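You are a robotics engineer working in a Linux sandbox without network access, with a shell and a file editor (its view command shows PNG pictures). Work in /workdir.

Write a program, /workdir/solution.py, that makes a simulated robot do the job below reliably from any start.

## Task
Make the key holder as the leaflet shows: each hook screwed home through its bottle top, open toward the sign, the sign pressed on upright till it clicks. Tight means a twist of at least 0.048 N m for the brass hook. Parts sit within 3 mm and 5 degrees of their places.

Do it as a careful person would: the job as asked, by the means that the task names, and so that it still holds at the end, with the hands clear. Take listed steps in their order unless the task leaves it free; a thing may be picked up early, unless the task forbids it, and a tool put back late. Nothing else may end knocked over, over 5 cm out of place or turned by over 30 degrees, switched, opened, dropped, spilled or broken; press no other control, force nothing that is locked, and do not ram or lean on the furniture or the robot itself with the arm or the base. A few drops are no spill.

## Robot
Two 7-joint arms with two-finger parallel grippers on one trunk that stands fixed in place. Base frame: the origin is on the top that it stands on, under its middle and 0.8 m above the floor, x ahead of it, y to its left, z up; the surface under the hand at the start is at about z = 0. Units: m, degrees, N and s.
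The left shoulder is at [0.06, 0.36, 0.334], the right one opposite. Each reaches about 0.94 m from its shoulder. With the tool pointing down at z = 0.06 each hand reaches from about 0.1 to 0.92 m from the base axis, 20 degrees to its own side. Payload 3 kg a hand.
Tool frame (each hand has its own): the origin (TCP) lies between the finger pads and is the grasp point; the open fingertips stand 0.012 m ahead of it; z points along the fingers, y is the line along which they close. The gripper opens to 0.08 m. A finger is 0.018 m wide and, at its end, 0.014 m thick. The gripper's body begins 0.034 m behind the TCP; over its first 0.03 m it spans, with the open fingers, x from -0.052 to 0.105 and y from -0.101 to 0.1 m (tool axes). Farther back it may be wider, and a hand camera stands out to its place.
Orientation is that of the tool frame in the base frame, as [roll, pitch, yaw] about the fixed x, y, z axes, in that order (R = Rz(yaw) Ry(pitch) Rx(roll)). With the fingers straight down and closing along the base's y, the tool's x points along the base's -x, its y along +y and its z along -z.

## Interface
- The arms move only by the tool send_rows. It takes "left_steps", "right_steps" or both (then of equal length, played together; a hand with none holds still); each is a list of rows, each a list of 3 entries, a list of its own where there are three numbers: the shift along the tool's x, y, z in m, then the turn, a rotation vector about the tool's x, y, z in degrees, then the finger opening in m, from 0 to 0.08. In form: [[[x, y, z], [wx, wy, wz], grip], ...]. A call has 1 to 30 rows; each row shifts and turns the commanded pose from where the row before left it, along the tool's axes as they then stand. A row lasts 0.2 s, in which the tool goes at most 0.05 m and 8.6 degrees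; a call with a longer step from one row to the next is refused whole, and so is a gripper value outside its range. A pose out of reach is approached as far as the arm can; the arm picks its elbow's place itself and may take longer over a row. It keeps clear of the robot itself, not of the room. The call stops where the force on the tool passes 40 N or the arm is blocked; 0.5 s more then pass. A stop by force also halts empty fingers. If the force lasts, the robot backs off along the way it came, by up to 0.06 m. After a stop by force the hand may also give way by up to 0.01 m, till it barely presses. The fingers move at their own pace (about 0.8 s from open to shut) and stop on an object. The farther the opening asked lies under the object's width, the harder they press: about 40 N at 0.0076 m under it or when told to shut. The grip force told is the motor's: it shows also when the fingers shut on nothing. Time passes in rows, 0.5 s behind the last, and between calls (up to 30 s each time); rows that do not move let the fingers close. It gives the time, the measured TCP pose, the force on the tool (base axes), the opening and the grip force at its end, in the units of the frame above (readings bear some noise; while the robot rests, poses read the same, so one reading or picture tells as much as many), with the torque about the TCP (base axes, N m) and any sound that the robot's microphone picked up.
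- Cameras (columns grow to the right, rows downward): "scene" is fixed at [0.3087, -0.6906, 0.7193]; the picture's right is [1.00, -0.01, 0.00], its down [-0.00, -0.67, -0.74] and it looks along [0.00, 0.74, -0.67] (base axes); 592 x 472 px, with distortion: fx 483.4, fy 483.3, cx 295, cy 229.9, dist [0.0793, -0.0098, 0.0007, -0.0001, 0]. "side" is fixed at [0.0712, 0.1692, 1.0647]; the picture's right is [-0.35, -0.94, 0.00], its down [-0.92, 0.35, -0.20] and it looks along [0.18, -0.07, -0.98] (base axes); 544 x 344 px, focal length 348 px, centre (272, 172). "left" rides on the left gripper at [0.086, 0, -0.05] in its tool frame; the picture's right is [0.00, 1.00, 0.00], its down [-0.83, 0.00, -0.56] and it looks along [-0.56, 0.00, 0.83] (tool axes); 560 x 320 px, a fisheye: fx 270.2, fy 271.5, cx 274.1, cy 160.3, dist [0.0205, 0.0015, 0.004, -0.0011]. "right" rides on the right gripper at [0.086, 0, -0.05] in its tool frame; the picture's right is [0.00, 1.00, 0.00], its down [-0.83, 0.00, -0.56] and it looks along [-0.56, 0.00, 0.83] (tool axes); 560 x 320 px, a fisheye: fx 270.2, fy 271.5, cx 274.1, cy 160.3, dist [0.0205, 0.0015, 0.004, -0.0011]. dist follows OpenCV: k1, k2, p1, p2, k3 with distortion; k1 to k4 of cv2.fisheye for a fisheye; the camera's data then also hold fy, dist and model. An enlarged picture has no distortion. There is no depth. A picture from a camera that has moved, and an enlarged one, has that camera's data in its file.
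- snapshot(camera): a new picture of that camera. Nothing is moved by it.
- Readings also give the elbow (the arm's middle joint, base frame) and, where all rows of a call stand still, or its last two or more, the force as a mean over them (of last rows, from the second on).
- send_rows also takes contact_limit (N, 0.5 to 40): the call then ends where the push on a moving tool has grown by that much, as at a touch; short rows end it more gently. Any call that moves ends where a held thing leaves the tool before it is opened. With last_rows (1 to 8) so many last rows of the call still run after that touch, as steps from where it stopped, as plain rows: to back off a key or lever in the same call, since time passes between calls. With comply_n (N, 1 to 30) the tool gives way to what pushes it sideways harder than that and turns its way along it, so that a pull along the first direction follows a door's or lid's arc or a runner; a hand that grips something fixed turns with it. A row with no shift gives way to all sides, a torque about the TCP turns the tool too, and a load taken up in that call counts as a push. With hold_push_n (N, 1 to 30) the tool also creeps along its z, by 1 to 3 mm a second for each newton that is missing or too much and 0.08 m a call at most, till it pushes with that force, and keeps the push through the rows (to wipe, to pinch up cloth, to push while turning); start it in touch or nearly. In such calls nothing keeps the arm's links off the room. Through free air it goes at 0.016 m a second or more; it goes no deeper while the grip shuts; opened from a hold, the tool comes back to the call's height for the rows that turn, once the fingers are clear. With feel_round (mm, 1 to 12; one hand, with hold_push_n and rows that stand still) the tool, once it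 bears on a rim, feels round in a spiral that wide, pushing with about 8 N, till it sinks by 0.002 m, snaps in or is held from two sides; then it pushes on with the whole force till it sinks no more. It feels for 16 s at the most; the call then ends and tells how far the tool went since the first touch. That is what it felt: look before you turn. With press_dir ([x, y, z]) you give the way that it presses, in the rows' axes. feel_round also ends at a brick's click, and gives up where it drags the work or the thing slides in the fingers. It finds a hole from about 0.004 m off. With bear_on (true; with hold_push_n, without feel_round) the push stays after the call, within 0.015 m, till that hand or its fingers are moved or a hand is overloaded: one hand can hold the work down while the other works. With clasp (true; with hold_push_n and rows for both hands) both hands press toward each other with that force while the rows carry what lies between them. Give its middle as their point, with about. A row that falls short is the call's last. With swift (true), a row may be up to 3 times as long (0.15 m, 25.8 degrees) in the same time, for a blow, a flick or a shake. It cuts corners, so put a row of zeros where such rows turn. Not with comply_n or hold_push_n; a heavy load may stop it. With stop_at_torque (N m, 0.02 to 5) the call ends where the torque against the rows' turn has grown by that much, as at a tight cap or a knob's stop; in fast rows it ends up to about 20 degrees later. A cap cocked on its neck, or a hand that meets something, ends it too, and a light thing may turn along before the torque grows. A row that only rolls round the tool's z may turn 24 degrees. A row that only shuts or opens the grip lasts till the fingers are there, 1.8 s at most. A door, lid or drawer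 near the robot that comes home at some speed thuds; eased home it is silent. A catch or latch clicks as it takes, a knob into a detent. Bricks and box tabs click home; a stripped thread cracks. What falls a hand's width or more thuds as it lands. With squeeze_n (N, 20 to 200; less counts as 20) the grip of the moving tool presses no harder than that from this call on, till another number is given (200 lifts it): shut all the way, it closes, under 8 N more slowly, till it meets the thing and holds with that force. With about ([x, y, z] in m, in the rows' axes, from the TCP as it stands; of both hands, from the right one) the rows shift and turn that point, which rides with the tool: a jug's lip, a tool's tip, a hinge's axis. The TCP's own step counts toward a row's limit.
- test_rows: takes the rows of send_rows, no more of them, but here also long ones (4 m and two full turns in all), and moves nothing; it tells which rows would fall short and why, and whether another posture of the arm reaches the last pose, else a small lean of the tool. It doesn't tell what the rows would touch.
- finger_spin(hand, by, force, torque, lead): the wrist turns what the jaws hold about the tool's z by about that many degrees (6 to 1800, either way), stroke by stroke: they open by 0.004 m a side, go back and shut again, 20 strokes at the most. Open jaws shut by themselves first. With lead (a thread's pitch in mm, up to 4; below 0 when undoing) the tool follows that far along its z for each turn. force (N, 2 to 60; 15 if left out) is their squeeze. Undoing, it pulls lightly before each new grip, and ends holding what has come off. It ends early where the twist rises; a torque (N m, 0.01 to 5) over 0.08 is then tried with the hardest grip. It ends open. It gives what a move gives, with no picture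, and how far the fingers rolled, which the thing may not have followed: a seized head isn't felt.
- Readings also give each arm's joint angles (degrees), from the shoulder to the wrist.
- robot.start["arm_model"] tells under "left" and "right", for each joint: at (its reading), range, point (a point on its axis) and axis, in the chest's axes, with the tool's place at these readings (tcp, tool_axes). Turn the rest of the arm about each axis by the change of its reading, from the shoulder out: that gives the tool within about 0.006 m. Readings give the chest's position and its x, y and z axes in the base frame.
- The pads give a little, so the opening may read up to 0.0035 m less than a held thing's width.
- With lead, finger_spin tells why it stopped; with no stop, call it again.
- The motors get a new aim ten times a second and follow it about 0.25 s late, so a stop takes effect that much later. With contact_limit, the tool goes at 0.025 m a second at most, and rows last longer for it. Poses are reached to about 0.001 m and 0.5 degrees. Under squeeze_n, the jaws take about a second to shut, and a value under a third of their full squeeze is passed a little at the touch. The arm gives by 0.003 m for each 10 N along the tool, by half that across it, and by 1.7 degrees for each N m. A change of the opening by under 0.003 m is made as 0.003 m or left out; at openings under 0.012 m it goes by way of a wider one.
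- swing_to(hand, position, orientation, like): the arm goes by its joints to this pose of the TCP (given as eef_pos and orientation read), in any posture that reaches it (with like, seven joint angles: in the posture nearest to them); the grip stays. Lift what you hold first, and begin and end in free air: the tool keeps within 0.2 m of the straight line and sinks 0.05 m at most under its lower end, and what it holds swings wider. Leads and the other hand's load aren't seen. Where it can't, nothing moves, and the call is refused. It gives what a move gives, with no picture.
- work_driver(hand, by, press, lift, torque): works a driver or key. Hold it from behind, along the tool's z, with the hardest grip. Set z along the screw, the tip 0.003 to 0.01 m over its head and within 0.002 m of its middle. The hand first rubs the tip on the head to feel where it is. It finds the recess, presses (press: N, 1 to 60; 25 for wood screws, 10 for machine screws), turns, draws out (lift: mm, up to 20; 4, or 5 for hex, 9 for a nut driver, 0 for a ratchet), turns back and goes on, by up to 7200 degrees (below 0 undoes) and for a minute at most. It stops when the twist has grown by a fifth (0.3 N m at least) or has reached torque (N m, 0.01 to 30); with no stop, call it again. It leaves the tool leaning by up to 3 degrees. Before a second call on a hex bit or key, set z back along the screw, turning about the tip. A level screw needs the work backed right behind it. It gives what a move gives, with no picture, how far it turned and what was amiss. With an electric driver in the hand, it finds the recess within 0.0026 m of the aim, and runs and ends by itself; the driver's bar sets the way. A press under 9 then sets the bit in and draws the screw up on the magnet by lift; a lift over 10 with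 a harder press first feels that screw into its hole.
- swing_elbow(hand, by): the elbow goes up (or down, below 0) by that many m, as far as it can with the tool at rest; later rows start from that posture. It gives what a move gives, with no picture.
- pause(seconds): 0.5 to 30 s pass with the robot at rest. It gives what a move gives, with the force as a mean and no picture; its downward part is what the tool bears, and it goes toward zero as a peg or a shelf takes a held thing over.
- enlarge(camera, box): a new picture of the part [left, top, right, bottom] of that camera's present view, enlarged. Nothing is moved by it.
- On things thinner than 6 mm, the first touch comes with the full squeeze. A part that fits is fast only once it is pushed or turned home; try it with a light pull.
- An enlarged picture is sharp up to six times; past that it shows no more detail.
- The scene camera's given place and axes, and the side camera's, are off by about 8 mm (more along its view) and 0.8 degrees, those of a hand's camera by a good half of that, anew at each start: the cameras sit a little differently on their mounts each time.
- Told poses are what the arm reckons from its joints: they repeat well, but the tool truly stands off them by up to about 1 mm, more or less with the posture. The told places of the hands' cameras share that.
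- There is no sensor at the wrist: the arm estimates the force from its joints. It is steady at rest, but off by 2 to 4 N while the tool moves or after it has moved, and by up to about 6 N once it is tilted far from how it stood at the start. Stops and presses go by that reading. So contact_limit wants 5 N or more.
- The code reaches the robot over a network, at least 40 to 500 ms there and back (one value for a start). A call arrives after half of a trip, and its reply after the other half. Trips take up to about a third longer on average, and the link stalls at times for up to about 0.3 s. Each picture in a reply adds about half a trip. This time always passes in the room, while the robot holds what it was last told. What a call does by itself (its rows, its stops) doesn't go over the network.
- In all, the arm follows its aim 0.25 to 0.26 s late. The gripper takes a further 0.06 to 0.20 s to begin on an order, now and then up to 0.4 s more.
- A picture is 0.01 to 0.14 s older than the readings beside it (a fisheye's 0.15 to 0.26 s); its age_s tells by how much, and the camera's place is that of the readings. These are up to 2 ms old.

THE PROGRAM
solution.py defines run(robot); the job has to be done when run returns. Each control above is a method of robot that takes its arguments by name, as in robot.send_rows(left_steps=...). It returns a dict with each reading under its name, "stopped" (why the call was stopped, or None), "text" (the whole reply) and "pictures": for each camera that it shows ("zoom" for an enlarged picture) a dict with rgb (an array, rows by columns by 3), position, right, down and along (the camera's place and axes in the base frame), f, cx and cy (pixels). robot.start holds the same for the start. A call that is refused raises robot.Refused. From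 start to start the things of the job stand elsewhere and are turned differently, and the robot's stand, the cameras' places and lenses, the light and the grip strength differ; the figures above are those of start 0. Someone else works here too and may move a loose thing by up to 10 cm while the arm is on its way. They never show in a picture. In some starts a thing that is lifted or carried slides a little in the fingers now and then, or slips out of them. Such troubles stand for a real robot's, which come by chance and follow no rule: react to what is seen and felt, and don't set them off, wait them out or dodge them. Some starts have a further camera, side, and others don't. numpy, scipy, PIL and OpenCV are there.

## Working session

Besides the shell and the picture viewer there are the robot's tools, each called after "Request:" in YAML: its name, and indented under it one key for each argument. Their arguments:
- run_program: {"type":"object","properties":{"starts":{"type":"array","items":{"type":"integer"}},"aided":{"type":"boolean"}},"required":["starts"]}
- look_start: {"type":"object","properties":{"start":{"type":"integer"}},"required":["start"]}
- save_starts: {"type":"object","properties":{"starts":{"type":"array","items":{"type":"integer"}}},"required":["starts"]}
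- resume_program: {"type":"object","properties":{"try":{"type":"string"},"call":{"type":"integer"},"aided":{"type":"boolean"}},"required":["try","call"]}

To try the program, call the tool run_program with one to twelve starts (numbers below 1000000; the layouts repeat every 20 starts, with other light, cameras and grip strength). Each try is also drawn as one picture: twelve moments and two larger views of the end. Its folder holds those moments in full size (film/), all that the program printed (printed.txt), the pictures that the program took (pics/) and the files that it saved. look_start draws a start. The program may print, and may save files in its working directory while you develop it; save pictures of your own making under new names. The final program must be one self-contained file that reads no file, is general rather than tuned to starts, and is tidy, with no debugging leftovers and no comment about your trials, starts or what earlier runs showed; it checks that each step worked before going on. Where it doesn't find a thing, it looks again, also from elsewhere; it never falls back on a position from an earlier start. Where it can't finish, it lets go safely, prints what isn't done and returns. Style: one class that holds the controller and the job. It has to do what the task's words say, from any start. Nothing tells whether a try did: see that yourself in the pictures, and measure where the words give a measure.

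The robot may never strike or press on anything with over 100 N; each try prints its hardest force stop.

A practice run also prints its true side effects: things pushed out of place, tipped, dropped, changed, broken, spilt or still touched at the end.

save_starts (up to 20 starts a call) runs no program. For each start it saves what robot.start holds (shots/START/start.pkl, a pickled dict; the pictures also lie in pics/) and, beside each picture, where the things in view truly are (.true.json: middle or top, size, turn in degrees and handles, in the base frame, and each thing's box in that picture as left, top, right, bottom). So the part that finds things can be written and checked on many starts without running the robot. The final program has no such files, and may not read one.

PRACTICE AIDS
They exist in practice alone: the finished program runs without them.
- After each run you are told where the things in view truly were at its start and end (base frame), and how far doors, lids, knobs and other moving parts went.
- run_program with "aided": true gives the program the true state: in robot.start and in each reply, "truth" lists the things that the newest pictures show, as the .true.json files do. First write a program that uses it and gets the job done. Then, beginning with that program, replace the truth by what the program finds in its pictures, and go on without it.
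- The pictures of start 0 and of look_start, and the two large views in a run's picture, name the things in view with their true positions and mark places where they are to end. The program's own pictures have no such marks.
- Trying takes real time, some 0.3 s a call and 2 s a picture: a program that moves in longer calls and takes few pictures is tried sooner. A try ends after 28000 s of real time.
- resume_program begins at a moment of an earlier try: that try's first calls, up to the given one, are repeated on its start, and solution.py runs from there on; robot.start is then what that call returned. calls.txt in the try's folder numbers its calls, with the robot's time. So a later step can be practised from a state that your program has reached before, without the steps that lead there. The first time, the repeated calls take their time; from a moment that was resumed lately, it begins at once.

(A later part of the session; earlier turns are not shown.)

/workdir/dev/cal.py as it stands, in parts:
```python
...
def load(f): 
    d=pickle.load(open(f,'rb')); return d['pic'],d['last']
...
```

View /workdir/start0/pics/000_scene.png

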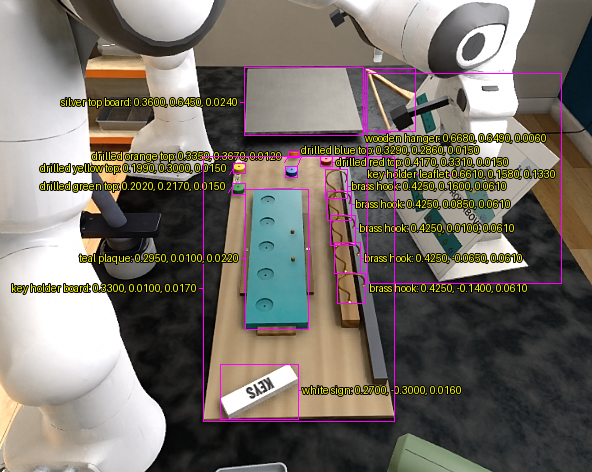

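```bash
cd /workdir && cat tmp/tab.py tmp/m.sh tmp/meas.py && python3 tmp/tab.py; ls runs/004_start0 runs/006_start0 runs/007_start0 runs/013_start0; python3 -c "
import json;d=json.load(open('shots/0/pics/000_scene.true.json'));print(json.dumps(d)[:3000])"; ls shots/0 shots/0/pics shots/1/pics
```

```text
import json,glob,pickle
for s in range(20):
    T={}
    for f in sorted(glob.glob(f'shots/{s}/pics/*.true.json')):
        for t in json.load(open(f))['things']:
            T[(t['name'],tuple(t['centre']))]=t
    d=pickle.load(open(f'shots/{s}/start.pkl','rb'))
    print('== start',s, list(d['pictures']), d['left_eef_pos'], d['right_eef_pos'], d['chest position'], d['pictures']['scene']['position'])
    for k,t in sorted(T.items()):
        if any(w in t['name'] for w in ('top','sign','plaque','leaflet','holder board')) and 'silver' not in t['name']:
            print('   ',t['name'][:20].ljust(20),t['centre'],t['yaw'],t['tilt'], t['size'] if 'drilled' not in t['name'] else '')
    print('    hooks',[(t['centre'][:2],t['yaw']) for k,t in sorted(T.items()) if 'hook' in t['name']])
#!/bin/bash
# usage: m.sh dir cols width names...
D=$1; C=$2; W=$3; shift 3
python3 - "$D" "$C" "$W" "$@" <<'P'
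import sys,cv2,numpy as np,glob
D,C,W=sys.argv[1],int(sys.argv[2]),int(sys.argv[3]); ims=[]
for n in sys.argv[4:]:
  for f in sorted(glob.glob(f'{D}/{n}.png')):
    i=cv2.imread(f)
    if 'scene' not in f and 'film' not in f and '_side' not in f and 'dbg' not in f: i=i[::-1,::-1].copy()
    if W: i=cv2.resize(i,(W,int(i.shape[0]*W/i.shape[1])),interpolation=cv2.INTER_AREA)
    cv2.putText(i,f.split('/')[-1][:-4] if '*' not in D else f.split('/')[1][4:],(4,16),0,0.55,(255,0,255),2); ims.append(i)
H=max(i.shape[0] for i in ims); Wd=max(i.shape[1] for i in ims); R=(len(ims)+C-1)//C
M=np.zeros((R*H,C*Wd,3),np.uint8)
for k,i in enumerate(ims): M[k//C*H:k//C*H+i.shape[0],k%C*Wd:k%C*Wd+i.shape[1]]=i
cv2.imwrite('/workdir/tmp/a.png',M)
P
import sys; sys.path.insert(0,'dev')
from cal import *
c=np.load('tmp/c0.npy')
def rect(pic,o,ex,ey,w,h,s):
    """image of plane: origin o at the top-left, ex right, ey down, s m/px"""
    yy,xx=np.mgrid[0:int(h/s),0:int(w/s)]
    P=np.array(o)+xx[...,None]*s*np.array(ex)+yy[...,None]*s*np.array(ey)
    uv=project(pic,P.reshape(-1,3)).reshape(*xx.shape,2).astype(np.float32)
    return cv2.remap(pic['rgb'],uv[...,0],uv[...,1],cv2.INTER_LINEAR)[:,:,::-1].copy()
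def grid(im,s,step,x0,sx,y0,sy):
    n=step/s
    for k in range(int(im.shape[1]/n)+1):
        cv2.line(im,(int(k*n),0),(int(k*n),im.shape[0]),(255,255,255),1); cv2.putText(im,'%.0f'%((x0+sx*k*step)*1e3),(int(k*n)+2,12),0,0.4,(0,0,255),1)
    for k in range(int(im.shape[0]/n)+1):
        cv2.line(im,(0,int(k*n)),(im.shape[1],int(k*n)),(255,255,255),1); cv2.putText(im,'%.0f'%((y0+sy*k*step)*1e3),(2,int(k*n)+12),0,0.4,(0,0,255),1)
    return im
if __name__=='__main__':
    D='runs/004_start0/'
    A=[]
    for n in ('hookside','hookside2'):
        pic=fix(load(D+n+'.pkl')[0],c)
        A.append(grid(rect(pic,[0.39,0.16,0.12],[1,0,0],[0,0,-1],0.07,0.1,0.000125),0.000125,0.01,0.39,1,0.12,-1))
    pic=fix(load(D+'seat.pkl')[0],c)
    s=grid(rect(pic,[0.30,0.185,0.027],[0,-1,0],[-1,0,0],0.05,0.05,0.000125),0.000125,0.005,0.185,-1,0.30,-1)
    pic=fix(load(D+'peg.pkl')[0],c)
    p=grid(rect(pic,[0.36,0.07,0.035],[0,-1,0],[-1,0,0],0.05,0.05,0.000125),0.000125,0.005,0.07,-1,0.36,-1)
    cv2.imwrite('tmp/a.png',np.hstack(A+[np.vstack([s,p])]))
    pic=fix(load(D+'plaque.pkl')[0],c)
    cv2.imwrite('tmp/b.png',grid(rect(pic,[0.49,0.33,0.027],[0,-1,0],[-1,0,0],0.64,0.32,0.0004),0.0004,0.02,0.33,-1,0.49,-1))
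== start 0 ['scene', 'right', 'left', 'side'] [0.5259, 0.4304, 0.2621] [0.5812, -0.0442, 0.283] [-0.0001, -0.0, 0.334] [ 0.3087 -0.6906  0.7193]
    drilled blue top     [0.329, 0.286, 0.015] 120.0 0 
    drilled green top    [0.202, 0.217, 0.015] 52.0 0 
    drilled orange top   [0.335, 0.367, 0.012] -54.0 29 
    drilled red top      [0.417, 0.331, 0.015] 70.0 0 
    drilled yellow top   [0.199, 0.3, 0.015] -75.0 0 
    key holder board     [0.33, 0.01, 0.017] -90.0 0 [0.7, 0.29, 0.033]
    key holder leaflet   [0.661, 0.158, 0.133] -78.0 0 [0.42, 0.193, 0.265]
    teal plaque          [0.295, 0.01, 0.022] -90.0 0 [0.38, 0.11, 0.026]
    white sign           [0.27, -0.3, 0.016] -152.0 0 [0.12, 0.03, 0.014]
    hooks [([0.425, -0.14], -90.0), ([0.425, -0.065], -90.0), ([0.425, 0.01], -90.0), ([0.425, 0.085], -90.0), ([0.425, 0.16], -90.0)]
== start 1 ['scene', 'right', 'left', 'side'] [0.47, 0.4987, 0.341] [0.5858, -0.0028, 0.2874] [0.0001, -0.0001, 0.334] [0.0614 0.8058 0.684 ]
    drilled blue top     [0.189, 0.126, 0.015] -178.0 0 
    drilled green top    [0.422, 0.319, 0.015] 160.0 0 
    drilled orange top   [0.384, 0.416, 0.012] -129.0 31 
    drilled red top      [0.279, 0.387, 0.015] 156.0 0 
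    drilled yellow top   [0.469, 0.394, 0.015] -92.0 0 
    key holder board     [0.33, 0.06, 0.017] -90.0 0 [0.7, 0.29, 0.033]
    key holder leaflet   [0.655, 0.186, 0.133] -82.0 0 [0.42, 0.193, 0.265]
    teal plaque          [0.295, 0.06, 0.022] -90.0 0 [0.38, 0.11, 0.026]
    white sign           [0.372, -0.236, 0.016] -81.0 0 [0.12, 0.03, 0.014]
    hooks [([0.425, -0.09], -90.0), ([0.425, -0.015], -90.0), ([0.425, 0.06], -90.0), ([0.425, 0.135], -90.0), ([0.425, 0.21], -90.0)]
== start 2 ['scene', 'right', 'left', 'side'] [0.5929, 0.247, 0.3587] [0.5469, -0.2526, 0.2839] [-0.0001, -0.0001, 0.3339] [0.3665 0.9961 0.808 ]
    drilled blue top     [0.203, 0.266, 0.012] 41.0 31 
    drilled green top    [0.218, 0.183, 0.015] -128.0 0 
    drilled orange top   [0.394, 0.267, 0.012] -159.0 28 
    drilled red top      [0.402, 0.191, 0.015] 16.0 0 
    drilled yellow top   [0.423, 0.137, 0.015] -144.0 0 
    key holder board     [0.33, -0.09, 0.017] -90.0 0 [0.7, 0.29, 0.033]
    key holder leaflet   [0.705, -0.025, 0.133] -96.0 0 [0.42, 0.193, 0.265]
    white sign           [0.366, -0.368, 0.016] -56.0 0 [0.12, 0.03, 0.014]
    hooks [([0.425, -0.24], -90.0), ([0.425, -0.165], -90.0), ([0.425, -0.09], -90.0), ([0.425, -0.015], -90.0), ([0.425, 0.06], -90.0)]
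== start 3 ['scene', 'right', 'left', 'side'] [0.6188, 0.2372, 0.274] [0.5566, -0.3222, 0.3017] [0.0, 0.0, 0.334] [0.1734 0.6526 0.7177]
    drilled blue top     [0.179, 0.213, 0.012] 37.0 31 
    drilled green top    [0.37, 0.142, 0.015] 95.0 0 
    drilled orange top   [0.187, -0.034, 0.015] -23.0 0 
    drilled red top      [0.302, 0.266, 0.012] -35.0 31 
    drilled yellow top   [0.201, 0.029, 0.015] 44.0 0 
    key holder leaflet   [0.648, 0.057, 0.133] -94.0 0 [0.42, 0.193, 0.265]
    white sign           [0.398, -0.364, 0.016] -125.0 0 [0.12, 0.03, 0.014]
    hooks [([0.425, -0.24], -90.0), ([0.425, -0.165], -90.0), ([0.425, -0.09], -90.0), ([0.425, -0.015], -90.0), ([0.425, 0.06], -90.0)]
== start 4 ['scene', 'right', 'left', 'side'] [0.5638, 0.2257, 0.2623] [0.5156, -0.2167, 0.3173] [0.0001, -0.0001, 0.3341] [0.083  0.7414 0.6743]
    drilled blue top     [0.195, 0.059, 0.015] -173.0 0 
    drilled green top    [0.383, 0.166, 0.015] 121.0 0 
    drilled orange top   [0.303, 0.287, 0.015] 45.0 0 
    drilled red top      [0.189, 0.205, 0.015] -31.0 0 
    drilled yellow top   [0.418, 0.327, 0.006] 47.0 0 
    key holder board     [0.33, -0.04, 0.017] -90.0 0 [0.7, 0.29, 0.033]
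    key holder leaflet   [0.655, 0.133, 0.133] -101.0 0 [0.42, 0.193, 0.265]
    white sign           [0.272, -0.292, 0.016] -19.0 0 [0.12, 0.03, 0.014]
    hooks [([0.425, -0.19], -90.0), ([0.425, -0.115], -90.0), ([0.425, -0.04], -90.0), ([0.425, 0.035], -90.0), ([0.425, 0.11], -90.0)]
== start 5 ['scene', 'right', 'left', 'side'] [0.4788, 0.3656, 0.3001] [0.5496, -0.0665, 0.2876] [-0.0002, 0.0, 0.334] [ 0.1155 -0.6664  0.678 ]
    drilled blue top     [0.28, 0.365, 0.013] 168.0 33 
    drilled green top    [0.18, 0.108, 0.013] 39.0 37 
    drilled orange top   [0.213, 0.315, 0.015] -127.0 0 
    drilled red top      [0.393, 0.346, 0.015] -170.0 0 
    drilled yellow top   [0.254, 0.247, 0.015] -104.0 0 
    key holder board     [0.33, 0.01, 0.017] -90.0 0 [0.7, 0.29, 0.033]
    key holder leaflet   [0.688, 0.127, 0.133] -90.0 0 [0.42, 0.193, 0.265]
    teal plaque          [0.295, 0.01, 0.022] -90.0 0 [0.38, 0.11, 0.026]
    white sign           [0.359, -0.29, 0.016] -79.0 0 [0.12, 0.03, 0.014]
    hooks [([0.425, -0.14], -90.0), ([0.425, -0.065], -90.0), ([0.425, 0.01], -90.0), ([0.425, 0.085], -90.0), ([0.425, 0.16], -90.0)]
== start 6 ['scene', 'right', 'left', 'side'] [0.4911, 0.3655, 0.2684] [0.5071, -0.1649, 0.3313] [0.0002, 0.0, 0.3341] [0.0546 0.6447 0.7309]
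    drilled blue top     [0.208, 0.235, 0.015] -81.0 0 
    drilled green top    [0.199, 0.013, 0.015] 171.0 0 
    drilled orange top   [0.434, 0.308, 0.015] -129.0 0 
    drilled red top      [0.343, 0.305, 0.015] 125.0 0 
    drilled yellow top   [0.258, 0.287, 0.015] 102.0 0 
    key holder board     [0.33, -0.04, 0.017] -90.0 0 [0.7, 0.29, 0.033]
    key holder leaflet   [0.64, 0.099, 0.133] -87.0 0 [0.42, 0.193, 0.265]
    teal plaque          [0.295, -0.04, 0.022] -90.0 0 [0.38, 0.11, 0.026]
    white sign           [0.265, -0.307, 0.016] -56.0 0 [0.12, 0.03, 0.014]
    hooks [([0.425, -0.19], -90.0), ([0.425, -0.115], -90.0), ([0.425, -0.04], -90.0), ([0.425, 0.035], -90.0), ([0.425, 0.11], -90.0)]
== start 7 ['scene', 'right', 'left', 'side'] [0.4318, 0.3015, 0.3587] [0.6446, -0.0449, 0.3198] [0.0001, -0.0, 0.334] [0.2587 0.803  0.6634]
    drilled blue top     [0.365, 0.347, 0.015] -79.0 0 
    drilled green top    [0.268, 0.366, 0.012] -137.0 31 
    drilled orange top   [0.291, 0.257, 0.015] 12.0 0 
    drilled red top      [0.445, 0.331, 0.015] -14.0 0 
    drilled yellow top   [0.229, 0.307, 0.015] -85.0 0 
    key holder board     [0.33, 0.01, 0.017] -90.0 0 [0.7, 0.29, 0.033]
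    key holder leaflet   [0.688, 0.108, 0.133] -101.0 0 [0.42, 0.193, 0.265]
    white sign           [0.33, -0.32, 0.016] 66.0 0 [0.12, 0.03, 0.014]
    hooks [([0.425, -0.14], -90.0), ([0.425, -0.065], -90.0), ([0.425, 0.01], -90.0), ([0.425, 0.085], -90.0), ([0.425, 0.16], -90.0)]
== start 8 ['scene', 'right', 'left', 'side'] [0.4932, 0.1755, 0.3076] [0.5174, -0.2701, 0.2536] [-0.0001, -0.0001, 0.334] [0.2447 0.7347 0.6564]
    drilled blue top     [0.326, 0.254, 0.015] -11.0 0 
    drilled green top    [0.215, 0.158, 0.015] 168.0 0 
    drilled orange top   [0.379, 0.107, 0.015] -7.0 0 
    drilled red top      [0.386, 0.192, 0.015] 47.0 0 
    drilled yellow top   [0.189, 0.252, 0.015] 40.0 0 
    key holder board     [0.33, -0.09, 0.017] -90.0 0 [0.7, 0.29, 0.033]
    key holder leaflet   [0.688, 0.014, 0.133] -98.0 0 [0.42, 0.193, 0.265]
    white sign           [0.3, -0.405, 0.016] 76.0 0 [0.12, 0.03, 0.014]
    hooks [([0.425, -0.24], -90.0), ([0.425, -0.165], -90.0), ([0.425, -0.09], -90.0), ([0.425, -0.015], -90.0), ([0.425, 0.06], -90.0)]
== start 9 ['scene', 'right', 'left', 'side'] [0.5062, 0.1949, 0.3492] [0.5597, -0.2107, 0.282] [0.0002, 0.0001, 0.3341] [0.332  0.5766 0.7442]
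    drilled blue top     [0.438, 0.251, 0.015] 107.0 0 
    drilled green top    [0.296, 0.151, 0.015] -7.0 0 
    drilled orange top   [0.428, 0.184, 0.015] -92.0 0 
    drilled red top      [0.181, 0.079, 0.013] 89.0 37 
    drilled yellow top   [0.353, 0.182, 0.015] -164.0 0 
    key holder board     [0.33, -0.09, 0.017] -90.0 0 [0.7, 0.29, 0.033]
    key holder leaflet   [0.643, -0.014, 0.133] -102.0 0 [0.42, 0.193, 0.265]
    teal plaque          [0.295, -0.09, 0.022] -90.0 0 [0.38, 0.11, 0.026]
    white sign           [0.374, -0.39, 0.016] -100.0 0 [0.12, 0.03, 0.014]
    hooks [([0.425, -0.24], -90.0), ([0.425, -0.165], -90.0), ([0.425, -0.09], -90.0), ([0.425, -0.015], -90.0), ([0.425, 0.06], -90.0)]
== start 10 ['scene', 'right', 'left', 'side'] [0.5004, 0.4666, 0.343] [0.644, -0.0694, 0.3192] [-0.0001, -0.0, 0.3341] [0.0752 0.7525 0.7011]
    drilled blue top     [0.48, 0.345, 0.013] -145.0 34 
    drilled green top    [0.207, 0.326, 0.015] 36.0 0 
    drilled orange top   [0.178, 0.269, 0.012] -21.0 29 
    drilled red top      [0.341, 0.252, 0.015] -13.0 0 
    drilled yellow top   [0.291, 0.347, 0.015] 123.0 0 
    key holder board     [0.33, 0.01, 0.017] -90.0 0 [0.7, 0.29, 0.033]
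    key holder leaflet   [0.691, 0.184, 0.133] -80.0 0 [0.42, 0.193, 0.265]
    white sign           [0.257, -0.33, 0.016] 22.0 0 [0.12, 0.03, 0.014]
    hooks [([0.425, -0.14], -90.0), ([0.425, -0.065], -90.0), ([0.425, 0.01], -90.0), ([0.425, 0.085], -90.0), ([0.425, 0.16], -90.0)]
== start 11 ['scene', 'right', 'left', 'side'] [0.5043, 0.4311, 0.3416] [0.555, -0.1186, 0.2531] [0.0, -0.0002, 0.3341] [0.1704 0.7711 0.7025]
    drilled blue top     [0.339, 0.27, 0.015] -134.0 0 
    drilled green top    [0.462, 0.276, 0.015] -148.0 0 
    drilled orange top   [0.397, 0.212, 0.015] -74.0 0 
    drilled red top      [0.308, 0.219, 0.015] -88.0 0 
    drilled yellow top   [0.284, 0.319, 0.011] -94.0 25 
    key holder board     [0.33, -0.04, 0.017] -90.0 0 [0.7, 0.29, 0.033]
    key holder leaflet   [0.651, 0.139, 0.133] -98.0 0 [0.42, 0.193, 0.265]
    teal plaque          [0.295, -0.04, 0.022] -90.0 0 [0.38, 0.11, 0.026]
    white sign           [0.209, -0.084, 0.016] -89.0 0 [0.12, 0.03, 0.014]
    hooks [([0.425, -0.19], -90.0), ([0.425, -0.115], -90.0), ([0.425, -0.04], -90.0), ([0.425, 0.035], -90.0), ([0.425, 0.11], -90.0)]
== start 12 ['scene', 'right', 'left', 'side'] [0.562, 0.3679, 0.2601] [0.65, -0.136, 0.3027] [-0.0001, 0.0001, 0.3339] [0.2217 0.6776 0.7842]
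    drilled blue top     [0.241, 0.33, 0.015] 132.0 0 
    drilled green top    [0.398, 0.243, 0.015] 60.0 0 
    drilled orange top   [0.18, 0.317, 0.013] 6.0 33 
    drilled red top      [0.178, 0.154, 0.012] 173.0 29 
    drilled yellow top   [0.424, 0.321, 0.015] 55.0 0 
    key holder leaflet   [0.614, 0.116, 0.133] -90.0 0 [0.42, 0.193, 0.265]
    white sign           [0.3, -0.349, 0.013] -179.0 23 [0.12, 0.03, 0.014]
    hooks [([0.425, -0.14], -90.0), ([0.425, -0.065], -90.0), ([0.425, 0.01], -90.0), ([0.425, 0.085], -90.0), ([0.425, 0.16], -90.0)]
== start 13 ['scene', 'right', 'left', 'side'] [0.4696, 0.3525, 0.3365] [0.5309, -0.0789, 0.3536] [0.0, -0.0001, 0.3341] [ 0.0324 -0.909   0.9012]
    drilled blue top     [0.255, 0.318, 0.015] 41.0 0 
    drilled green top    [0.413, 0.221, 0.015] 169.0 0 
    drilled orange top   [0.178, 0.084, 0.012] -140.0 29 
    drilled red top      [0.357, 0.252, 0.015] 108.0 0 
    drilled yellow top   [0.403, 0.364, 0.014] -172.0 41 
    key holder board     [0.33, 0.01, 0.017] -90.0 0 [0.7, 0.29, 0.033]
    key holder leaflet   [0.671, 0.141, 0.133] -84.0 0 [0.42, 0.193, 0.265]
    teal plaque          [0.295, 0.01, 0.022] -90.0 0 [0.38, 0.11, 0.026]
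    white sign           [0.383, -0.29, 0.016] -90.0 0 [0.12, 0.03, 0.014]
    hooks [([0.425, -0.14], -90.0), ([0.425, -0.065], -90.0), ([0.425, 0.01], -90.0), ([0.425, 0.085], -90.0), ([0.425, 0.16], -90.0)]
== start 14 ['scene', 'right', 'left', 'side'] [0.5229, 0.4223, 0.3097] [0.6338, -0.1526, 0.3399] [-0.0, -0.0001, 0.334] [ 0.2583 -0.7676  0.6444]
    drilled blue top     [0.384, 0.367, 0.012] 80.0 29 
    drilled green top    [0.191, 0.034, 0.015] 48.0 0 
    drilled orange top   [0.366, 0.261, 0.015] 14.0 0 
    drilled red top      [0.314, 0.247, 0.015] 92.0 0 
    drilled yellow top   [0.219, 0.26, 0.015] -45.0 0 
    key holder leaflet   [0.694, 0.173, 0.133] -73.0 0 [0.42, 0.193, 0.265]
    white sign           [0.398, -0.322, 0.016] 69.0 0 [0.12, 0.03, 0.014]
    hooks [([0.425, -0.14], -90.0), ([0.425, -0.065], -90.0), ([0.425, 0.01], -90.0), ([0.425, 0.085], -90.0), ([0.425, 0.16], -90.0)]
== start 15 ['scene', 'right', 'left', 'side'] [0.5381, 0.4022, 0.2803] [0.5882, -0.1144, 0.2926] [0.0001, 0.0, 0.3339] [0.8482 0.3215 0.8427]
    drilled blue top     [0.18, 0.202, 0.013] 73.0 33 
    drilled green top    [0.196, 0.304, 0.015] -136.0 0 
    drilled orange top   [0.414, 0.365, 0.013] -7.0 33 
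    drilled red top      [0.428, 0.294, 0.015] 165.0 0 
    drilled yellow top   [0.379, 0.27, 0.015] -105.0 0 
    key holder board     [0.33, 0.01, 0.017] -90.0 0 [0.7, 0.29, 0.033]
    key holder leaflet   [0.709, 0.097, 0.133] -95.0 0 [0.42, 0.193, 0.265]
    white sign           [0.278, -0.307, 0.016] 65.0 0 [0.12, 0.03, 0.014]
    hooks [([0.425, -0.14], -90.0), ([0.425, -0.065], -90.0), ([0.425, 0.01], -90.0), ([0.425, 0.085], -90.0), ([0.425, 0.16], -90.0)]
== start 16 ['scene', 'right', 'left', 'side'] [0.5562, 0.3719, 0.3571] [0.595, -0.0846, 0.3051] [-0.0001, -0.0001, 0.3341] [ 0.191  -0.7088  0.7086]
    drilled blue top     [0.261, 0.316, 0.015] 46.0 0 
    drilled green top    [0.196, 0.365, 0.013] -147.0 34 
    drilled orange top   [0.187, 0.043, 0.015] 81.0 0 
    drilled red top      [0.434, 0.368, 0.012] -177.0 27 
    drilled yellow top   [0.202, 0.1, 0.015] 160.0 0 
    key holder board     [0.33, 0.01, 0.017] -90.0 0 [0.7, 0.29, 0.033]
    key holder leaflet   [0.688, 0.096, 0.133] -75.0 0 [0.42, 0.193, 0.265]
    teal plaque          [0.295, 0.01, 0.022] -90.0 0 [0.38, 0.11, 0.026]
    white sign           [0.323, -0.292, 0.016] -151.0 0 [0.12, 0.03, 0.014]
    hooks [([0.425, -0.14], -90.0), ([0.425, -0.065], -90.0), ([0.425, 0.01], -90.0), ([0.425, 0.085], -90.0), ([0.425, 0.16], -90.0)]
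== start 17 ['scene', 'right', 'left', 'side'] [0.5261, 0.1895, 0.3191] [0.4896, -0.2861, 0.3286] [-0.0002, -0.0001, 0.334] [ 0.0365 -0.6889  0.7593]
    drilled blue top     [0.188, 0.21, 0.015] 165.0 0 
    drilled green top    [0.18, 0.041, 0.013] -106.0 33 
    drilled orange top   [0.266, 0.174, 0.015] 178.0 0 
    drilled red top      [0.331, 0.234, 0.015] -12.0 0 
    drilled yellow top   [0.201, -0.02, 0.015] -109.0 0 
    key holder leaflet   [0.71, -0.001, 0.133] -96.0 0 [0.42, 0.193, 0.265]
    white sign           [0.41, -0.348, 0.016] -112.0 0 [0.12, 0.03, 0.014]
    hooks [([0.425, -0.24], -90.0), ([0.425, -0.165], -90.0), ([0.425, -0.09], -90.0), ([0.425, -0.015], -90.0), ([0.425, 0.06], -90.0)]
== start 18 ['scene', 'right', 'left', 'side'] [0.5084, 0.4391, 0.3178] [0.5145, -0.05, 0.2556] [-0.0002, 0.0001, 0.3342] [0.8438 0.2555 0.8488]
    drilled blue top     [0.18, 0.194, 0.013] 151.0 33 
    drilled green top    [0.332, 0.356, 0.015] 98.0 0 
    drilled orange top   [0.193, 0.386, 0.015] -62.0 0 
    drilled red top      [0.445, 0.391, 0.015] -171.0 0 
    drilled yellow top   [0.413, 0.315, 0.015] -90.0 0 
    key holder board     [0.33, 0.06, 0.017] -90.0 0 [0.7, 0.29, 0.033]
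    key holder leaflet   [0.71, 0.142, 0.133] -71.0 0 [0.42, 0.193, 0.265]
    teal plaque          [0.295, 0.06, 0.022] -90.0 0 [0.38, 0.11, 0.026]
    white sign           [0.323, -0.186, 0.016] 165.0 0 [0.12, 0.03, 0.014]
    hooks [([0.425, -0.09], -90.0), ([0.425, -0.015], -90.0), ([0.425, 0.06], -90.0), ([0.425, 0.135], -90.0), ([0.425, 0.21], -90.0)]
== start 19 ['scene', 'right', 'left', 'side'] [0.4413, 0.4657, 0.3191] [0.558, 0.0444, 0.3256] [-0.0001, -0.0, 0.3339] [-0.007   0.7916  0.6211]
    drilled blue top     [0.357, 0.418, 0.012] 87.0 26 
    drilled green top    [0.26, 0.415, 0.013] 8.0 36 
    drilled orange top   [0.199, 0.183, 0.015] 46.0 0 
    drilled red top      [0.41, 0.415, 0.013] -41.0 34 
    drilled yellow top   [0.201, 0.298, 0.015] -39.0 0 
    key holder board     [0.33, 0.06, 0.017] -90.0 0 [0.7, 0.29, 0.033]
    key holder leaflet   [0.694, 0.189, 0.133] -88.0 0 [0.42, 0.193, 0.265]
    teal plaque          [0.295, 0.06, 0.022] -90.0 0 [0.38, 0.11, 0.026]
    white sign           [0.253, -0.192, 0.016] 149.0 0 [0.12, 0.03, 0.014]
    hooks [([0.425, -0.09], -90.0), ([0.425, -0.015], -90.0), ([0.425, 0.06], -90.0), ([0.425, 0.135], -90.0), ([0.425, 0.21], -90.0)]
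runs/004_start0:
calls.txt
film
film.png
full.pkl
full.png
hookside.pkl
hookside.png
hookside2.pkl
hookside2.png
orange.pkl
orange.png
peg.pkl
peg.png
pics
plaque.pkl
plaque.png
printed.txt
seat.pkl
seat.png
sign.pkl
sign.png
solution.py

runs/006_start0:
above.pkl
above.png
athook.pkl
athook.png
calls.txt
film
film.png
held.pkl
held.png
heldz.pkl
heldz.png
in.pkl
in.png
lifted.pkl
lifted.png
over.pkl
over.png
pics
printed.txt
seated.pkl
seated.png
side.pkl
side.png
solution.py

runs/007_start0:
calls.txt
film
film.png
pics
printed.txt
solution.py
z0.pkl
z0.png
z1.pkl
z1.png
z2.pkl
z2.png
z3.pkl
z3.png
z4.pkl
z4.png

runs/013_start0:
a0.pkl
a0.png
a1.pkl
a1.png
a2.pkl
a2.png
a3.pkl
a3.png
a3scene.pkl
a3scene.png
a4.pkl
a4.png
a5.pkl
a5.png
calls.txt
film
film.png
pics
printed.txt
solution.py
{"time_s": 0.0, "things": [{"name": "drilled red top", "centre": [0.417, 0.331, 0.015], "size": [0.03, 0.03, 0.012], "yaw": 70.0, "tilt": 0, "foot_top_z": [0.009, 0.021], "box": [320, 156, 332, 166]}, {"name": "drilled orange top", "centre": [0.335, 0.367, 0.012], "size": [0.03, 0.03, 0.012], "yaw": -54.0, "tilt": 29, "foot_top_z": [-0.003, 0.027], "box": [288, 151, 299, 157]}, {"name": "drilled yellow top", "centre": [0.199, 0.3, 0.015], "size": [0.03, 0.03, 0.012], "yaw": -75.0, "tilt": 0, "foot_top_z": [0.009, 0.021], "box": [233, 163, 245, 173]}, {"name": "drilled green top", "centre": [0.202, 0.217, 0.015], "size": [0.03, 0.03, 0.012], "yaw": 52.0, "tilt": 0, "foot_top_z": [0.009, 0.021], "box": [232, 183, 245, 194]}, {"name": "drilled blue top", "centre": [0.329, 0.286, 0.015], "size": [0.03, 0.03, 0.012], "yaw": 120.0, "tilt": 0, "foot_top_z": [0.009, 0.021], "box": [285, 166, 297, 177]}, {"name": "brass hook", "centre": [0.425, 0.16, 0.061], "size": [0.01, 0.05, 0.098], "yaw":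 -90.0, "tilt": 0, "foot_top_z": [0.012, 0.11], "box": [325, 169, 347, 198]}, {"name": "brass hook", "centre": [0.425, 0.085, 0.061], "size": [0.01, 0.05, 0.098], "yaw": -90.0, "tilt": 0, "foot_top_z": [0.012, 0.11], "box": [327, 191, 351, 220]}, {"name": "brass hook", "centre": [0.425, 0.01, 0.061], "size": [0.01, 0.05, 0.098], "yaw": -90.0, "tilt": 0, "foot_top_z": [0.012, 0.11], "box": [330, 215, 355, 245]}, {"name": "brass hook", "centre": [0.425, -0.065, 0.061], "size": [0.01, 0.05, 0.098], "yaw": -90.0, "tilt": 0, "foot_top_z": [0.012, 0.11], "box": [334, 242, 360, 273]}, {"name": "brass hook", "centre": [0.425, -0.14, 0.061], "size": [0.01, 0.05, 0.098], "yaw": -90.0, "tilt": 0, "foot_top_z": [0.012, 0.11], "box": [337, 273, 365, 303]}, {"name": "white sign", "centre": [0.27, -0.3, 0.016], "size": [0.12, 0.03, 0.014], "yaw": -152.0, "tilt": 0, "foot_top_z": [0.009, 0.023], "box": [220, 364, 298, 419]}, {"name": "key holder leaflet", "centre": [0.661, 0.158, 0.133], "size": [0.42, 0.193, 0.265], "yaw": -78.0, "tilt": 0, "foot_top_z": [0.0, 0.265], "box": [367, 73, 561, 283]}, {"name": "wooden hanger", "centre": [0.668, 0.649, 0.006], "size": [0.447, 0.012, 0.153], "yaw": -88.0, "tilt": 90, "foot_top_z": [0.0, 0.012], "box": [365, 68, 415, 131]}, {"name": "silver top board", "centre": [0.36, 0.645, 0.024], "size": [0.389, 0.321, 0.009], "yaw": -89.0, "tilt": 0, "foot_top_z": [0.02, 0.029], "box": [244, 67, 363, 135]}, {"name": "key holder board", "centre": [0.33, 0.01, 0.017], "size": [0.7, 0.29, 0.033], "yaw": -90.0, "tilt": 0, "foot_top_z": [0.0, 0.033], "box": [203, 156, 394, 421]}, {"name": "teal plaque", "centre": [0.295, 0.01, 0.022], "size": [0.38, 0.11, 0.026], "yaw": -90.0, "tilt": 0, "foot_top_z": [0.009, 0.035], "box": [245, 189, 308, 329]}]}
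shots/0:
pics
start.pkl

shots/0/pics:
000_left.json
000_left.png
000_left.true.json
000_right.json
000_right.png
000_right.true.json
000_scene.json
000_scene.png
000_scene.true.json
000_side.json
000_side.png
000_side.true.json

shots/1/pics:
000_left.json
000_left.png
000_left.true.json
000_right.json
000_right.png
000_right.true.json
000_scene.json
000_scene.png
000_scene.true.json
000_side.json
000_side.png
000_side.true.json
```

```bash
cd /workdir && tmp/m.sh runs/006_start0 4 420 held heldz above in seated athook lifted over side && cp tmp/a.png tmp/b.png && tmp/m.sh runs/004_start0 4 420 full plaque orange seat sign peg hookside hookside2
```

```text
(no output)
```

View /workdir/tmp/a.png

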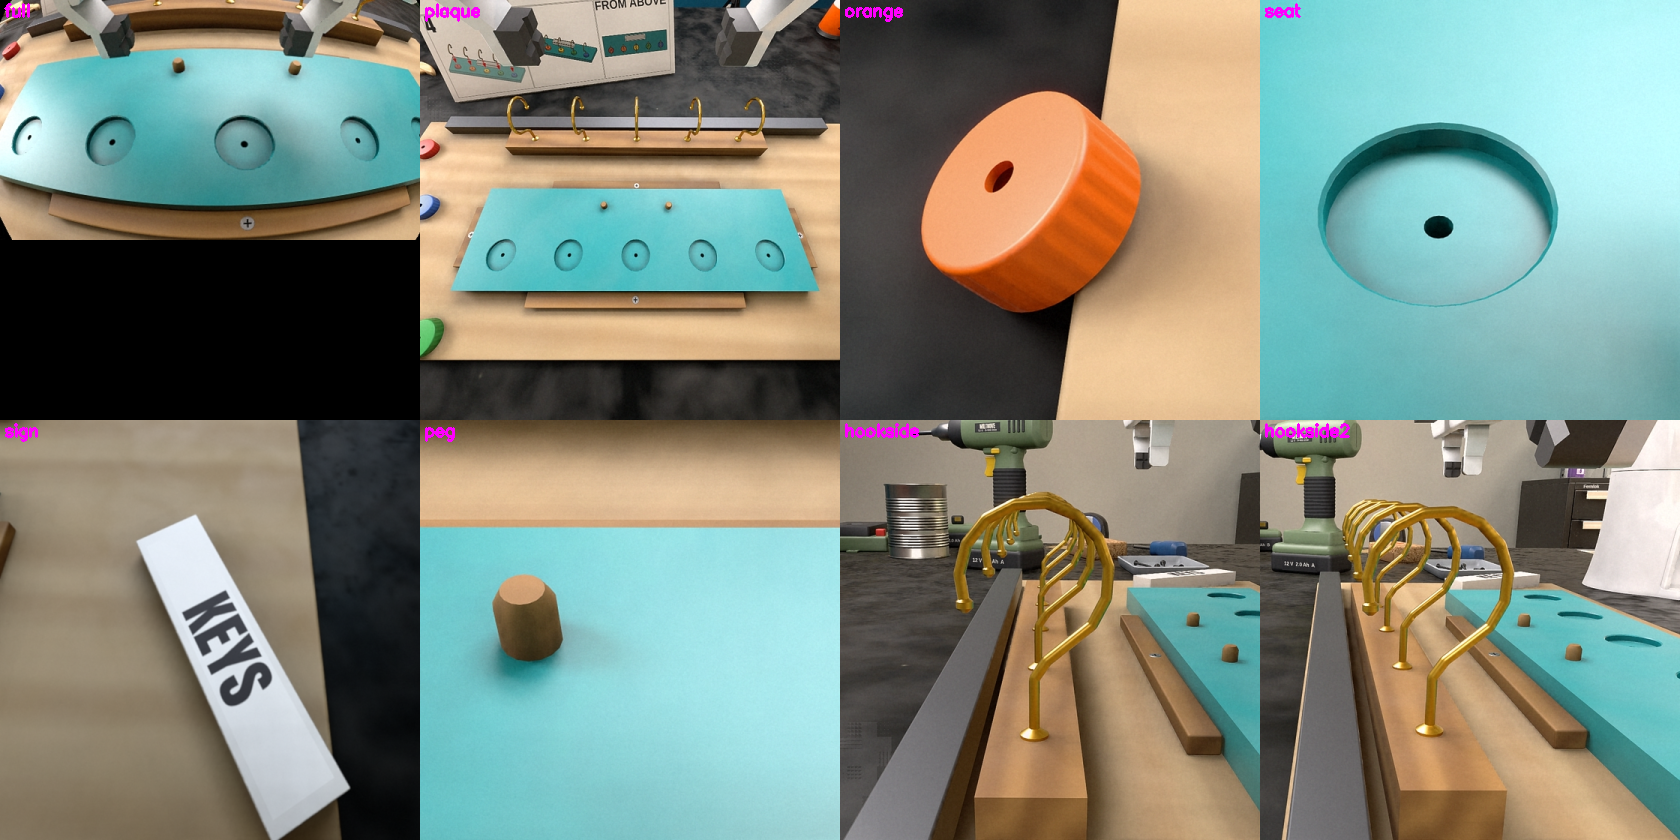

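View /workdir/tmp/b.png

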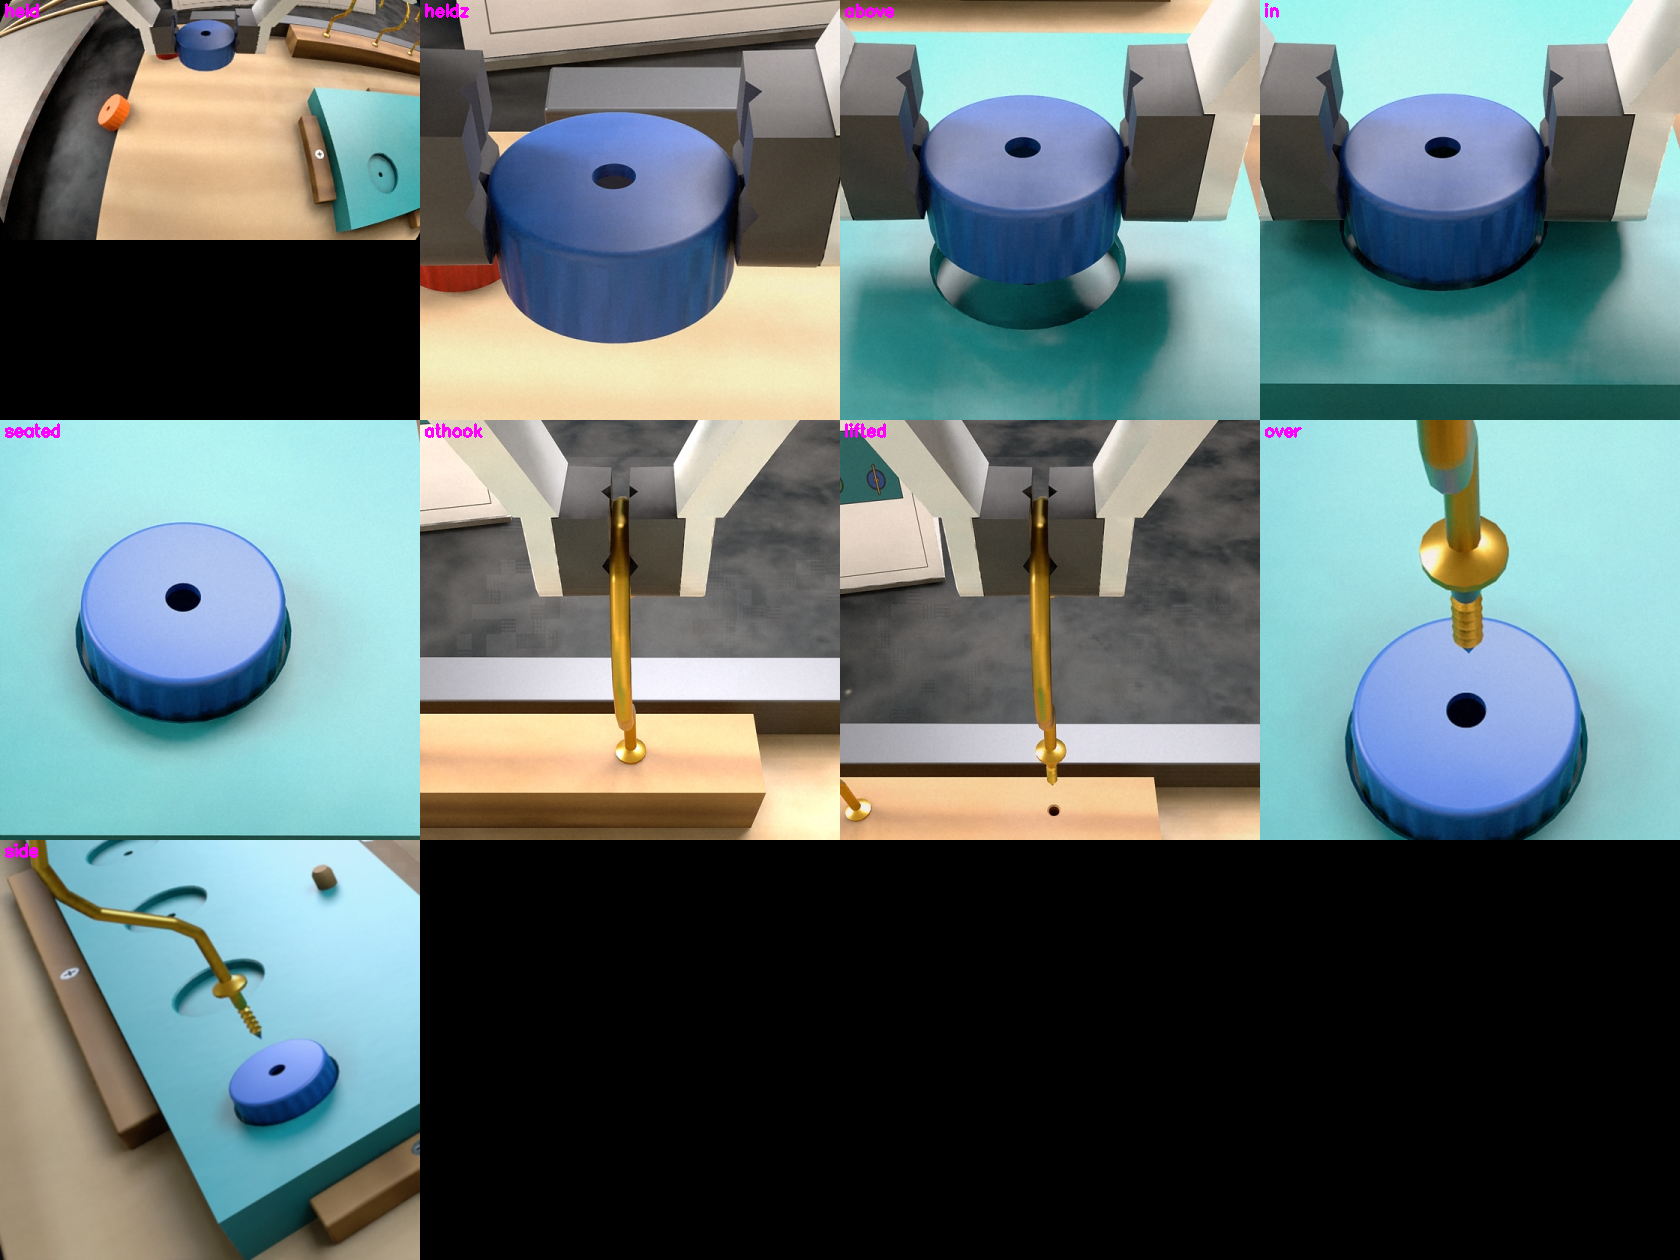

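```bash
cd /workdir && python3 - <<'P'
import json,glob,pickle,numpy as np,collections
d=pickle.load(open('shots/0/start.pkl','rb'))
print([k for k in d])
m=d['arm_model']; print(type(m), [k for k in m])
print(json.dumps(m['left'],default=lambda o:o.tolist()))
print(json.dumps(m['right'],default=lambda o:o.tolist()))
print({k:(v if k!='rgb' else v.shape) for k,v in d['pictures']['left'].items()})
names=collections.defaultdict(list)
for s in range(20):
    T={}
    for f in sorted(glob.glob(f'shots/{s}/pics/*.true.json')):
        for t in json.load(open(f))['things']: T[(t['name'],tuple(t['centre']))]=t
    y0=np.mean([t['centre'][1] for t in T.values() if 'hook' in t['name']])
    for t in T.values():
        if not any(w in t['name'] for w in ('drilled','sign','plaque','holder board','hook')):
            names[t['name']].append((s,t['centre'][0],round(t['centre'][1]-y0,2),t['foot_top_z'][1],t['size']))
for k,v in names.items():
    a=np.array([x[1:4] for x in v]); print(k,len(v),a.min(0),a.max(0),v[0][4])
P
for r in 010 011 012 014; do tail -1 runs/${r}_start0/calls.txt; ls -la --time-style=full-iso runs/${r}_start0 | head -5; done
```

```text
['stopped', 'text', 'clock', 'left_eef_pos', 'left_orientation', 'left_wrist_force', 'left_torque', 'left_width', 'left_grip_force', 'left_joint angles', 'left_elbow', 'right_eef_pos', 'right_orientation', 'right_wrist_force', 'right_torque', 'right_width', 'right_grip_force', 'right_joint angles', 'right_elbow', 'chest position', 'chest axes', 'pictures', 'arm_model']
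<class 'dict'> ['left', 'right']
{"at": [-9.89, -7.85, 1.3, 138.82, 0.19, 48.93, -8.77], "range": [[-164.0, 164.0], [-99.0, 99.0], [-164.0, 164.0], [6.0, 174.0], [-164.0, 164.0], [-33.0, 179.0], [-209.0, 119.0]], "point": [[0.06, 0.36, 0.0], [0.06, 0.36, 0.0], [0.0175, 0.3526, 0.3131], [0.0983, 0.3648, 0.3243], [0.4384, 0.4168, 0.1349], [0.4384, 0.4168, 0.1349], [0.5255, 0.4303, 0.028]], "axis": [[0.0, 0.0, -1.0], [-0.1718, 0.9851, 0.0], [0.1346, 0.0235, -0.9906], [-0.1496, 0.9887, 0.0031], [-0.7463, -0.115, 0.6556], [-0.1518, 0.9884, 0.0005], [-0.0017, -0.0008, 1.0]], "slides": [false, false, false, false, false, false, false], "tcp": [0.5257, 0.4304, -0.072], "tool_axes": [[-1.0, 0.0007, -0.0017], [0.0007, 1.0, 0.0008], [0.0017, 0.0008, -1.0]]}
{"at": [33.22, 13.11, -2.16, 108.83, 0.6, 58.06, 30.83], "range": [[-164.0, 164.0], [-99.0, 99.0], [-164.0, 164.0], [6.0, 174.0], [-164.0, 164.0], [-33.0, 179.0], [-209.0, 119.0]], "point": [[0.06, -0.36, 0.0], [0.06, -0.36, 0.0], [0.1199, -0.3207, 0.3078], [0.1888, -0.2793, 0.2891], [0.5058, -0.0893, 0.1561], [0.5058, -0.0893, 0.1561], [0.5814, -0.0442, 0.0491]], "axis": [[0.0, 0.0, 1.0], [-0.5479, 0.8365, 0.0], [0.1897, 0.1243, 0.9739], [-0.5168, 0.8561, -0.0085], [0.7289, 0.4348, -0.5288], [-0.5121, 0.8589, 0.0003], [0.0, 0.0003, -1.0]], "slides": [false, false, false, false, false, false, false], "tcp": [0.5814, -0.0442, -0.0509], "tool_axes": [[-1.0, 0.0004, 0.0], [0.0004, 1.0, 0.0003], [0.0, 0.0003, -1.0]]}
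{'position': array([0.4394, 0.4299, 0.312 ]), 'right': array([0.0017, 1.    , 0.003 ]), 'down': array([ 0.8263, -0.0031,  0.5632]), 'along': array([ 0.5632,  0.0015, -0.8263]), 'f': 270.2, 'cx': 274.1, 'cy': 160.3, 'fy': 271.5, 'dist': array([ 0.0205,  0.0015,  0.004 , -0.0011]), 'model': 'fisheye', 'age_s': 0.185, 'rgb': (320, 560, 3)}
175 285.9 s enlarge
total 6912
drwxr-xr-x  4 agent agent    4096 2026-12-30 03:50:35.747709954 +0000 .
drwxr-xr-x 26 agent agent    4096 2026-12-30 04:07:10.999665258 +0000 ..
-rw-r--r--  1 agent agent    3629 1970-01-01 00:00:00.000000000 +0000 calls.txt
drwxr-xr-x  2 agent agent    4096 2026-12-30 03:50:35.735709954 +0000 film
313 387.5 s send_rows
total 17504
drwxr-xr-x  4 agent agent    4096 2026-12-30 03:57:51.299690393 +0000 .
drwxr-xr-x 26 agent agent    4096 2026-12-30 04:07:10.999665258 +0000 ..
-rw-r--r--  1 agent agent    6638 1970-01-01 00:00:00.000000000 +0000 calls.txt
drwxr-xr-x  2 agent agent    4096 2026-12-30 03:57:51.291690394 +0000 film
279 332.0 s snapshot
total 1196
drwxr-xr-x  4 agent agent    4096 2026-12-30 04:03:08.143676164 +0000 .
drwxr-xr-x 26 agent agent    4096 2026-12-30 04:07:10.999665258 +0000 ..
-rw-r--r--  1 agent agent    5884 1970-01-01 00:00:00.000000000 +0000 calls.txt
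drwxr-xr-x  2 agent agent    4096 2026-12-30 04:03:08.111676166 +0000 film
76 175.7 s snapshot
total 1408
drwxr-xr-x  4 agent agent    4096 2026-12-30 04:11:01.195654920 +0000 .
drwxr-xr-x 26 agent agent    4096 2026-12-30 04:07:10.999665258 +0000 ..
-rw-r--r--  1 agent agent    1506 1970-01-01 00:00:00.000000000 +0000 calls.txt
drwxr-xr-x  2 agent agent    4096 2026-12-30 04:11:01.183654921 +0000 filmTraceback (most recent call last):
  File "<stdin>", line 16, in <module>
KeyError: 'foot_top_z'
```

```bash
cd /workdir && python3 - <<'P'
import json,glob,pickle,numpy as np,collections
names=collections.defaultdict(list)
for s in range(20):
    T={}
    for f in sorted(glob.glob(f'shots/{s}/pics/*.true.json')):
        for t in json.load(open(f))['things']: T[(t['name'],tuple(t.get('centre',t.get('top',[0,0,0]))))]=t
    y0=np.mean([t['centre'][1] for t in T.values() if 'hook' in t['name']])
    for (n,c),t in T.items():
        if not any(w in t['name'] for w in ('drilled','sign','plaque','holder board','hook')):
            names[t['name']].append((s,c[0],round(c[1]-y0,2),t.get('foot_top_z',[0,c[2]])[1],t.get('size')))
for k,v in names.items():
    a=np.array([x[1:4] for x in v]); print(k,len(v),a.min(0),a.max(0),v[0][4])
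P
cat dev/ex12.py dev/ex13.py; tmp/m.sh 'runs/003_start*' 4 440 'pics/000_scene'
```

```text
key holder leaflet 20 [0.614 0.06  0.265] [0.71  0.18  0.265] [0.42, 0.193, 0.265]
wooden hanger 10 [0.668 0.64  0.012] [0.668 0.64  0.012] [0.447, 0.012, 0.153]
silver top board 12 [0.36  0.64  0.029] [0.36  0.64  0.029] [0.389, 0.321, 0.009]
cordless screwdriver 8 [ 0.488 -0.52   0.217] [ 0.488 -0.52   0.217] [0.146, 0.055, 0.172]
direction switch 5 [ 0.483 -0.52   0.16 ] [ 0.483 -0.52   0.16 ] None
screwdriver trigger 5 [ 0.498 -0.52   0.14 ] [ 0.498 -0.52   0.14 ] None
orange spray button 7 [ 0.77 -0.48  0.19] [ 0.77 -0.48  0.19] None
orange spray paint can 1 [ 0.77 -0.48  0.18] [ 0.77 -0.48  0.18] [0.066, 0.066, 0.18]
bit holder 1 [ 0.57  -0.56   0.189] [ 0.57  -0.56   0.189] None
def run(robot):
    b=Base(robot); h='left'
    def sg(): 
        o=robot.snapshot(camera='scene')
        return [(t['name'][:5],t['centre'],t['yaw'],t['tilt']) for t in o['truth'] if 'sign' in t['name'] or 'plaque' in t['name'] or ('hook' in t['name'] and (t['tilt'] or t['yaw']!=-90))]
    b.move('right',[0.55,-0.5,0.45],down(180))
    b.move(h,[0.42,0.3,0.27],down(180))
    a=np.radians(-152); u=np.array([np.cos(a),np.sin(a),0]); G=np.array([0.27,-0.3,0])+0.0375*u
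    b.move(h,G+[0,0,0.2],down(28),g=0.055)
    b.move(h,G+[0,0,0.07],down(28))
    b.snap(h,'a0')
    b.move(h,G+[0,0,0.024],down(28))
    send(b,h,still(0,1),'grip',squeeze_n=40)
    b.move(h,G+[0,0,0.16],down(28))
    b.snap(h,'a1'); print(sg())
    b.move(h,[0.327,0.01-0.0375,0.16],down(90))
    b.move(h,[0.327,0.01-0.0375,0.075],down(90),contact_limit=6)
    b.snap(h,'a2'); print(sg())
    b.move(h,[0.327,0.01-0.0375,0.056],down(90),contact_limit=6)
    send(b,h,dz(0.016,0,16),'down',contact_limit=6)
    b.snap(h,'a3'); print(sg()); b.zoom('scene',[220,150,400,330],'a3scene')
    send(b,h,still(0.045,1),'open')
    b.move(h,[0.327,0.01-0.0375,0.16],down(90))
    print(sg())
    b.move(h,[0.327,0.01,0.16],down(180),g=0.0)
    b.move(h,[0.327,0.01,0.07],down(180))
    b.zoom(h,[150,120,400,319],'a4')
    send(b,h,dz(0.02,0,20),'touch',contact_limit=6)
    for k in range(14):
        o=send(b,h,dz(0.001,0,1)+still(0,2),'press')
        if o['left_wrist_force'][2]>30: break
    print(sg())
    b.move(h,[0.327,0.01,0.07],down(180))
    b.zoom(h,[150,120,400,319],'a5')
    print(sg())
def run(robot):
    b=Base(robot); h='left'; b.grip[h]=0.0
    b.move(h,[0.2731,-0.14,0.138],down(120))
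    send(b,h,still(0,3),'over')
    b.move(h,[0.2731,-0.14,0.136],down(120))
    send(b,h,dz(0.028,0,14),'down',contact_limit=6)
    o=send(b,h,turn(120,0,6,0.0005),'first',stop_at_torque=0.25,squeeze_n=20)
    for s in range(16):
        b.take(robot.send_rows(left_steps=still(0.06,1)+turn(-180,0.06,8)+still(0.06,2)+still(0,1)))
        o=send(b,h,turn(180,0,8,0.0005),f's{s}',stop_at_torque=0.25)
        print(hk(robot.snapshot(camera='scene')))
        if o['stopped'] or o['left_width']>0.0045: break
```

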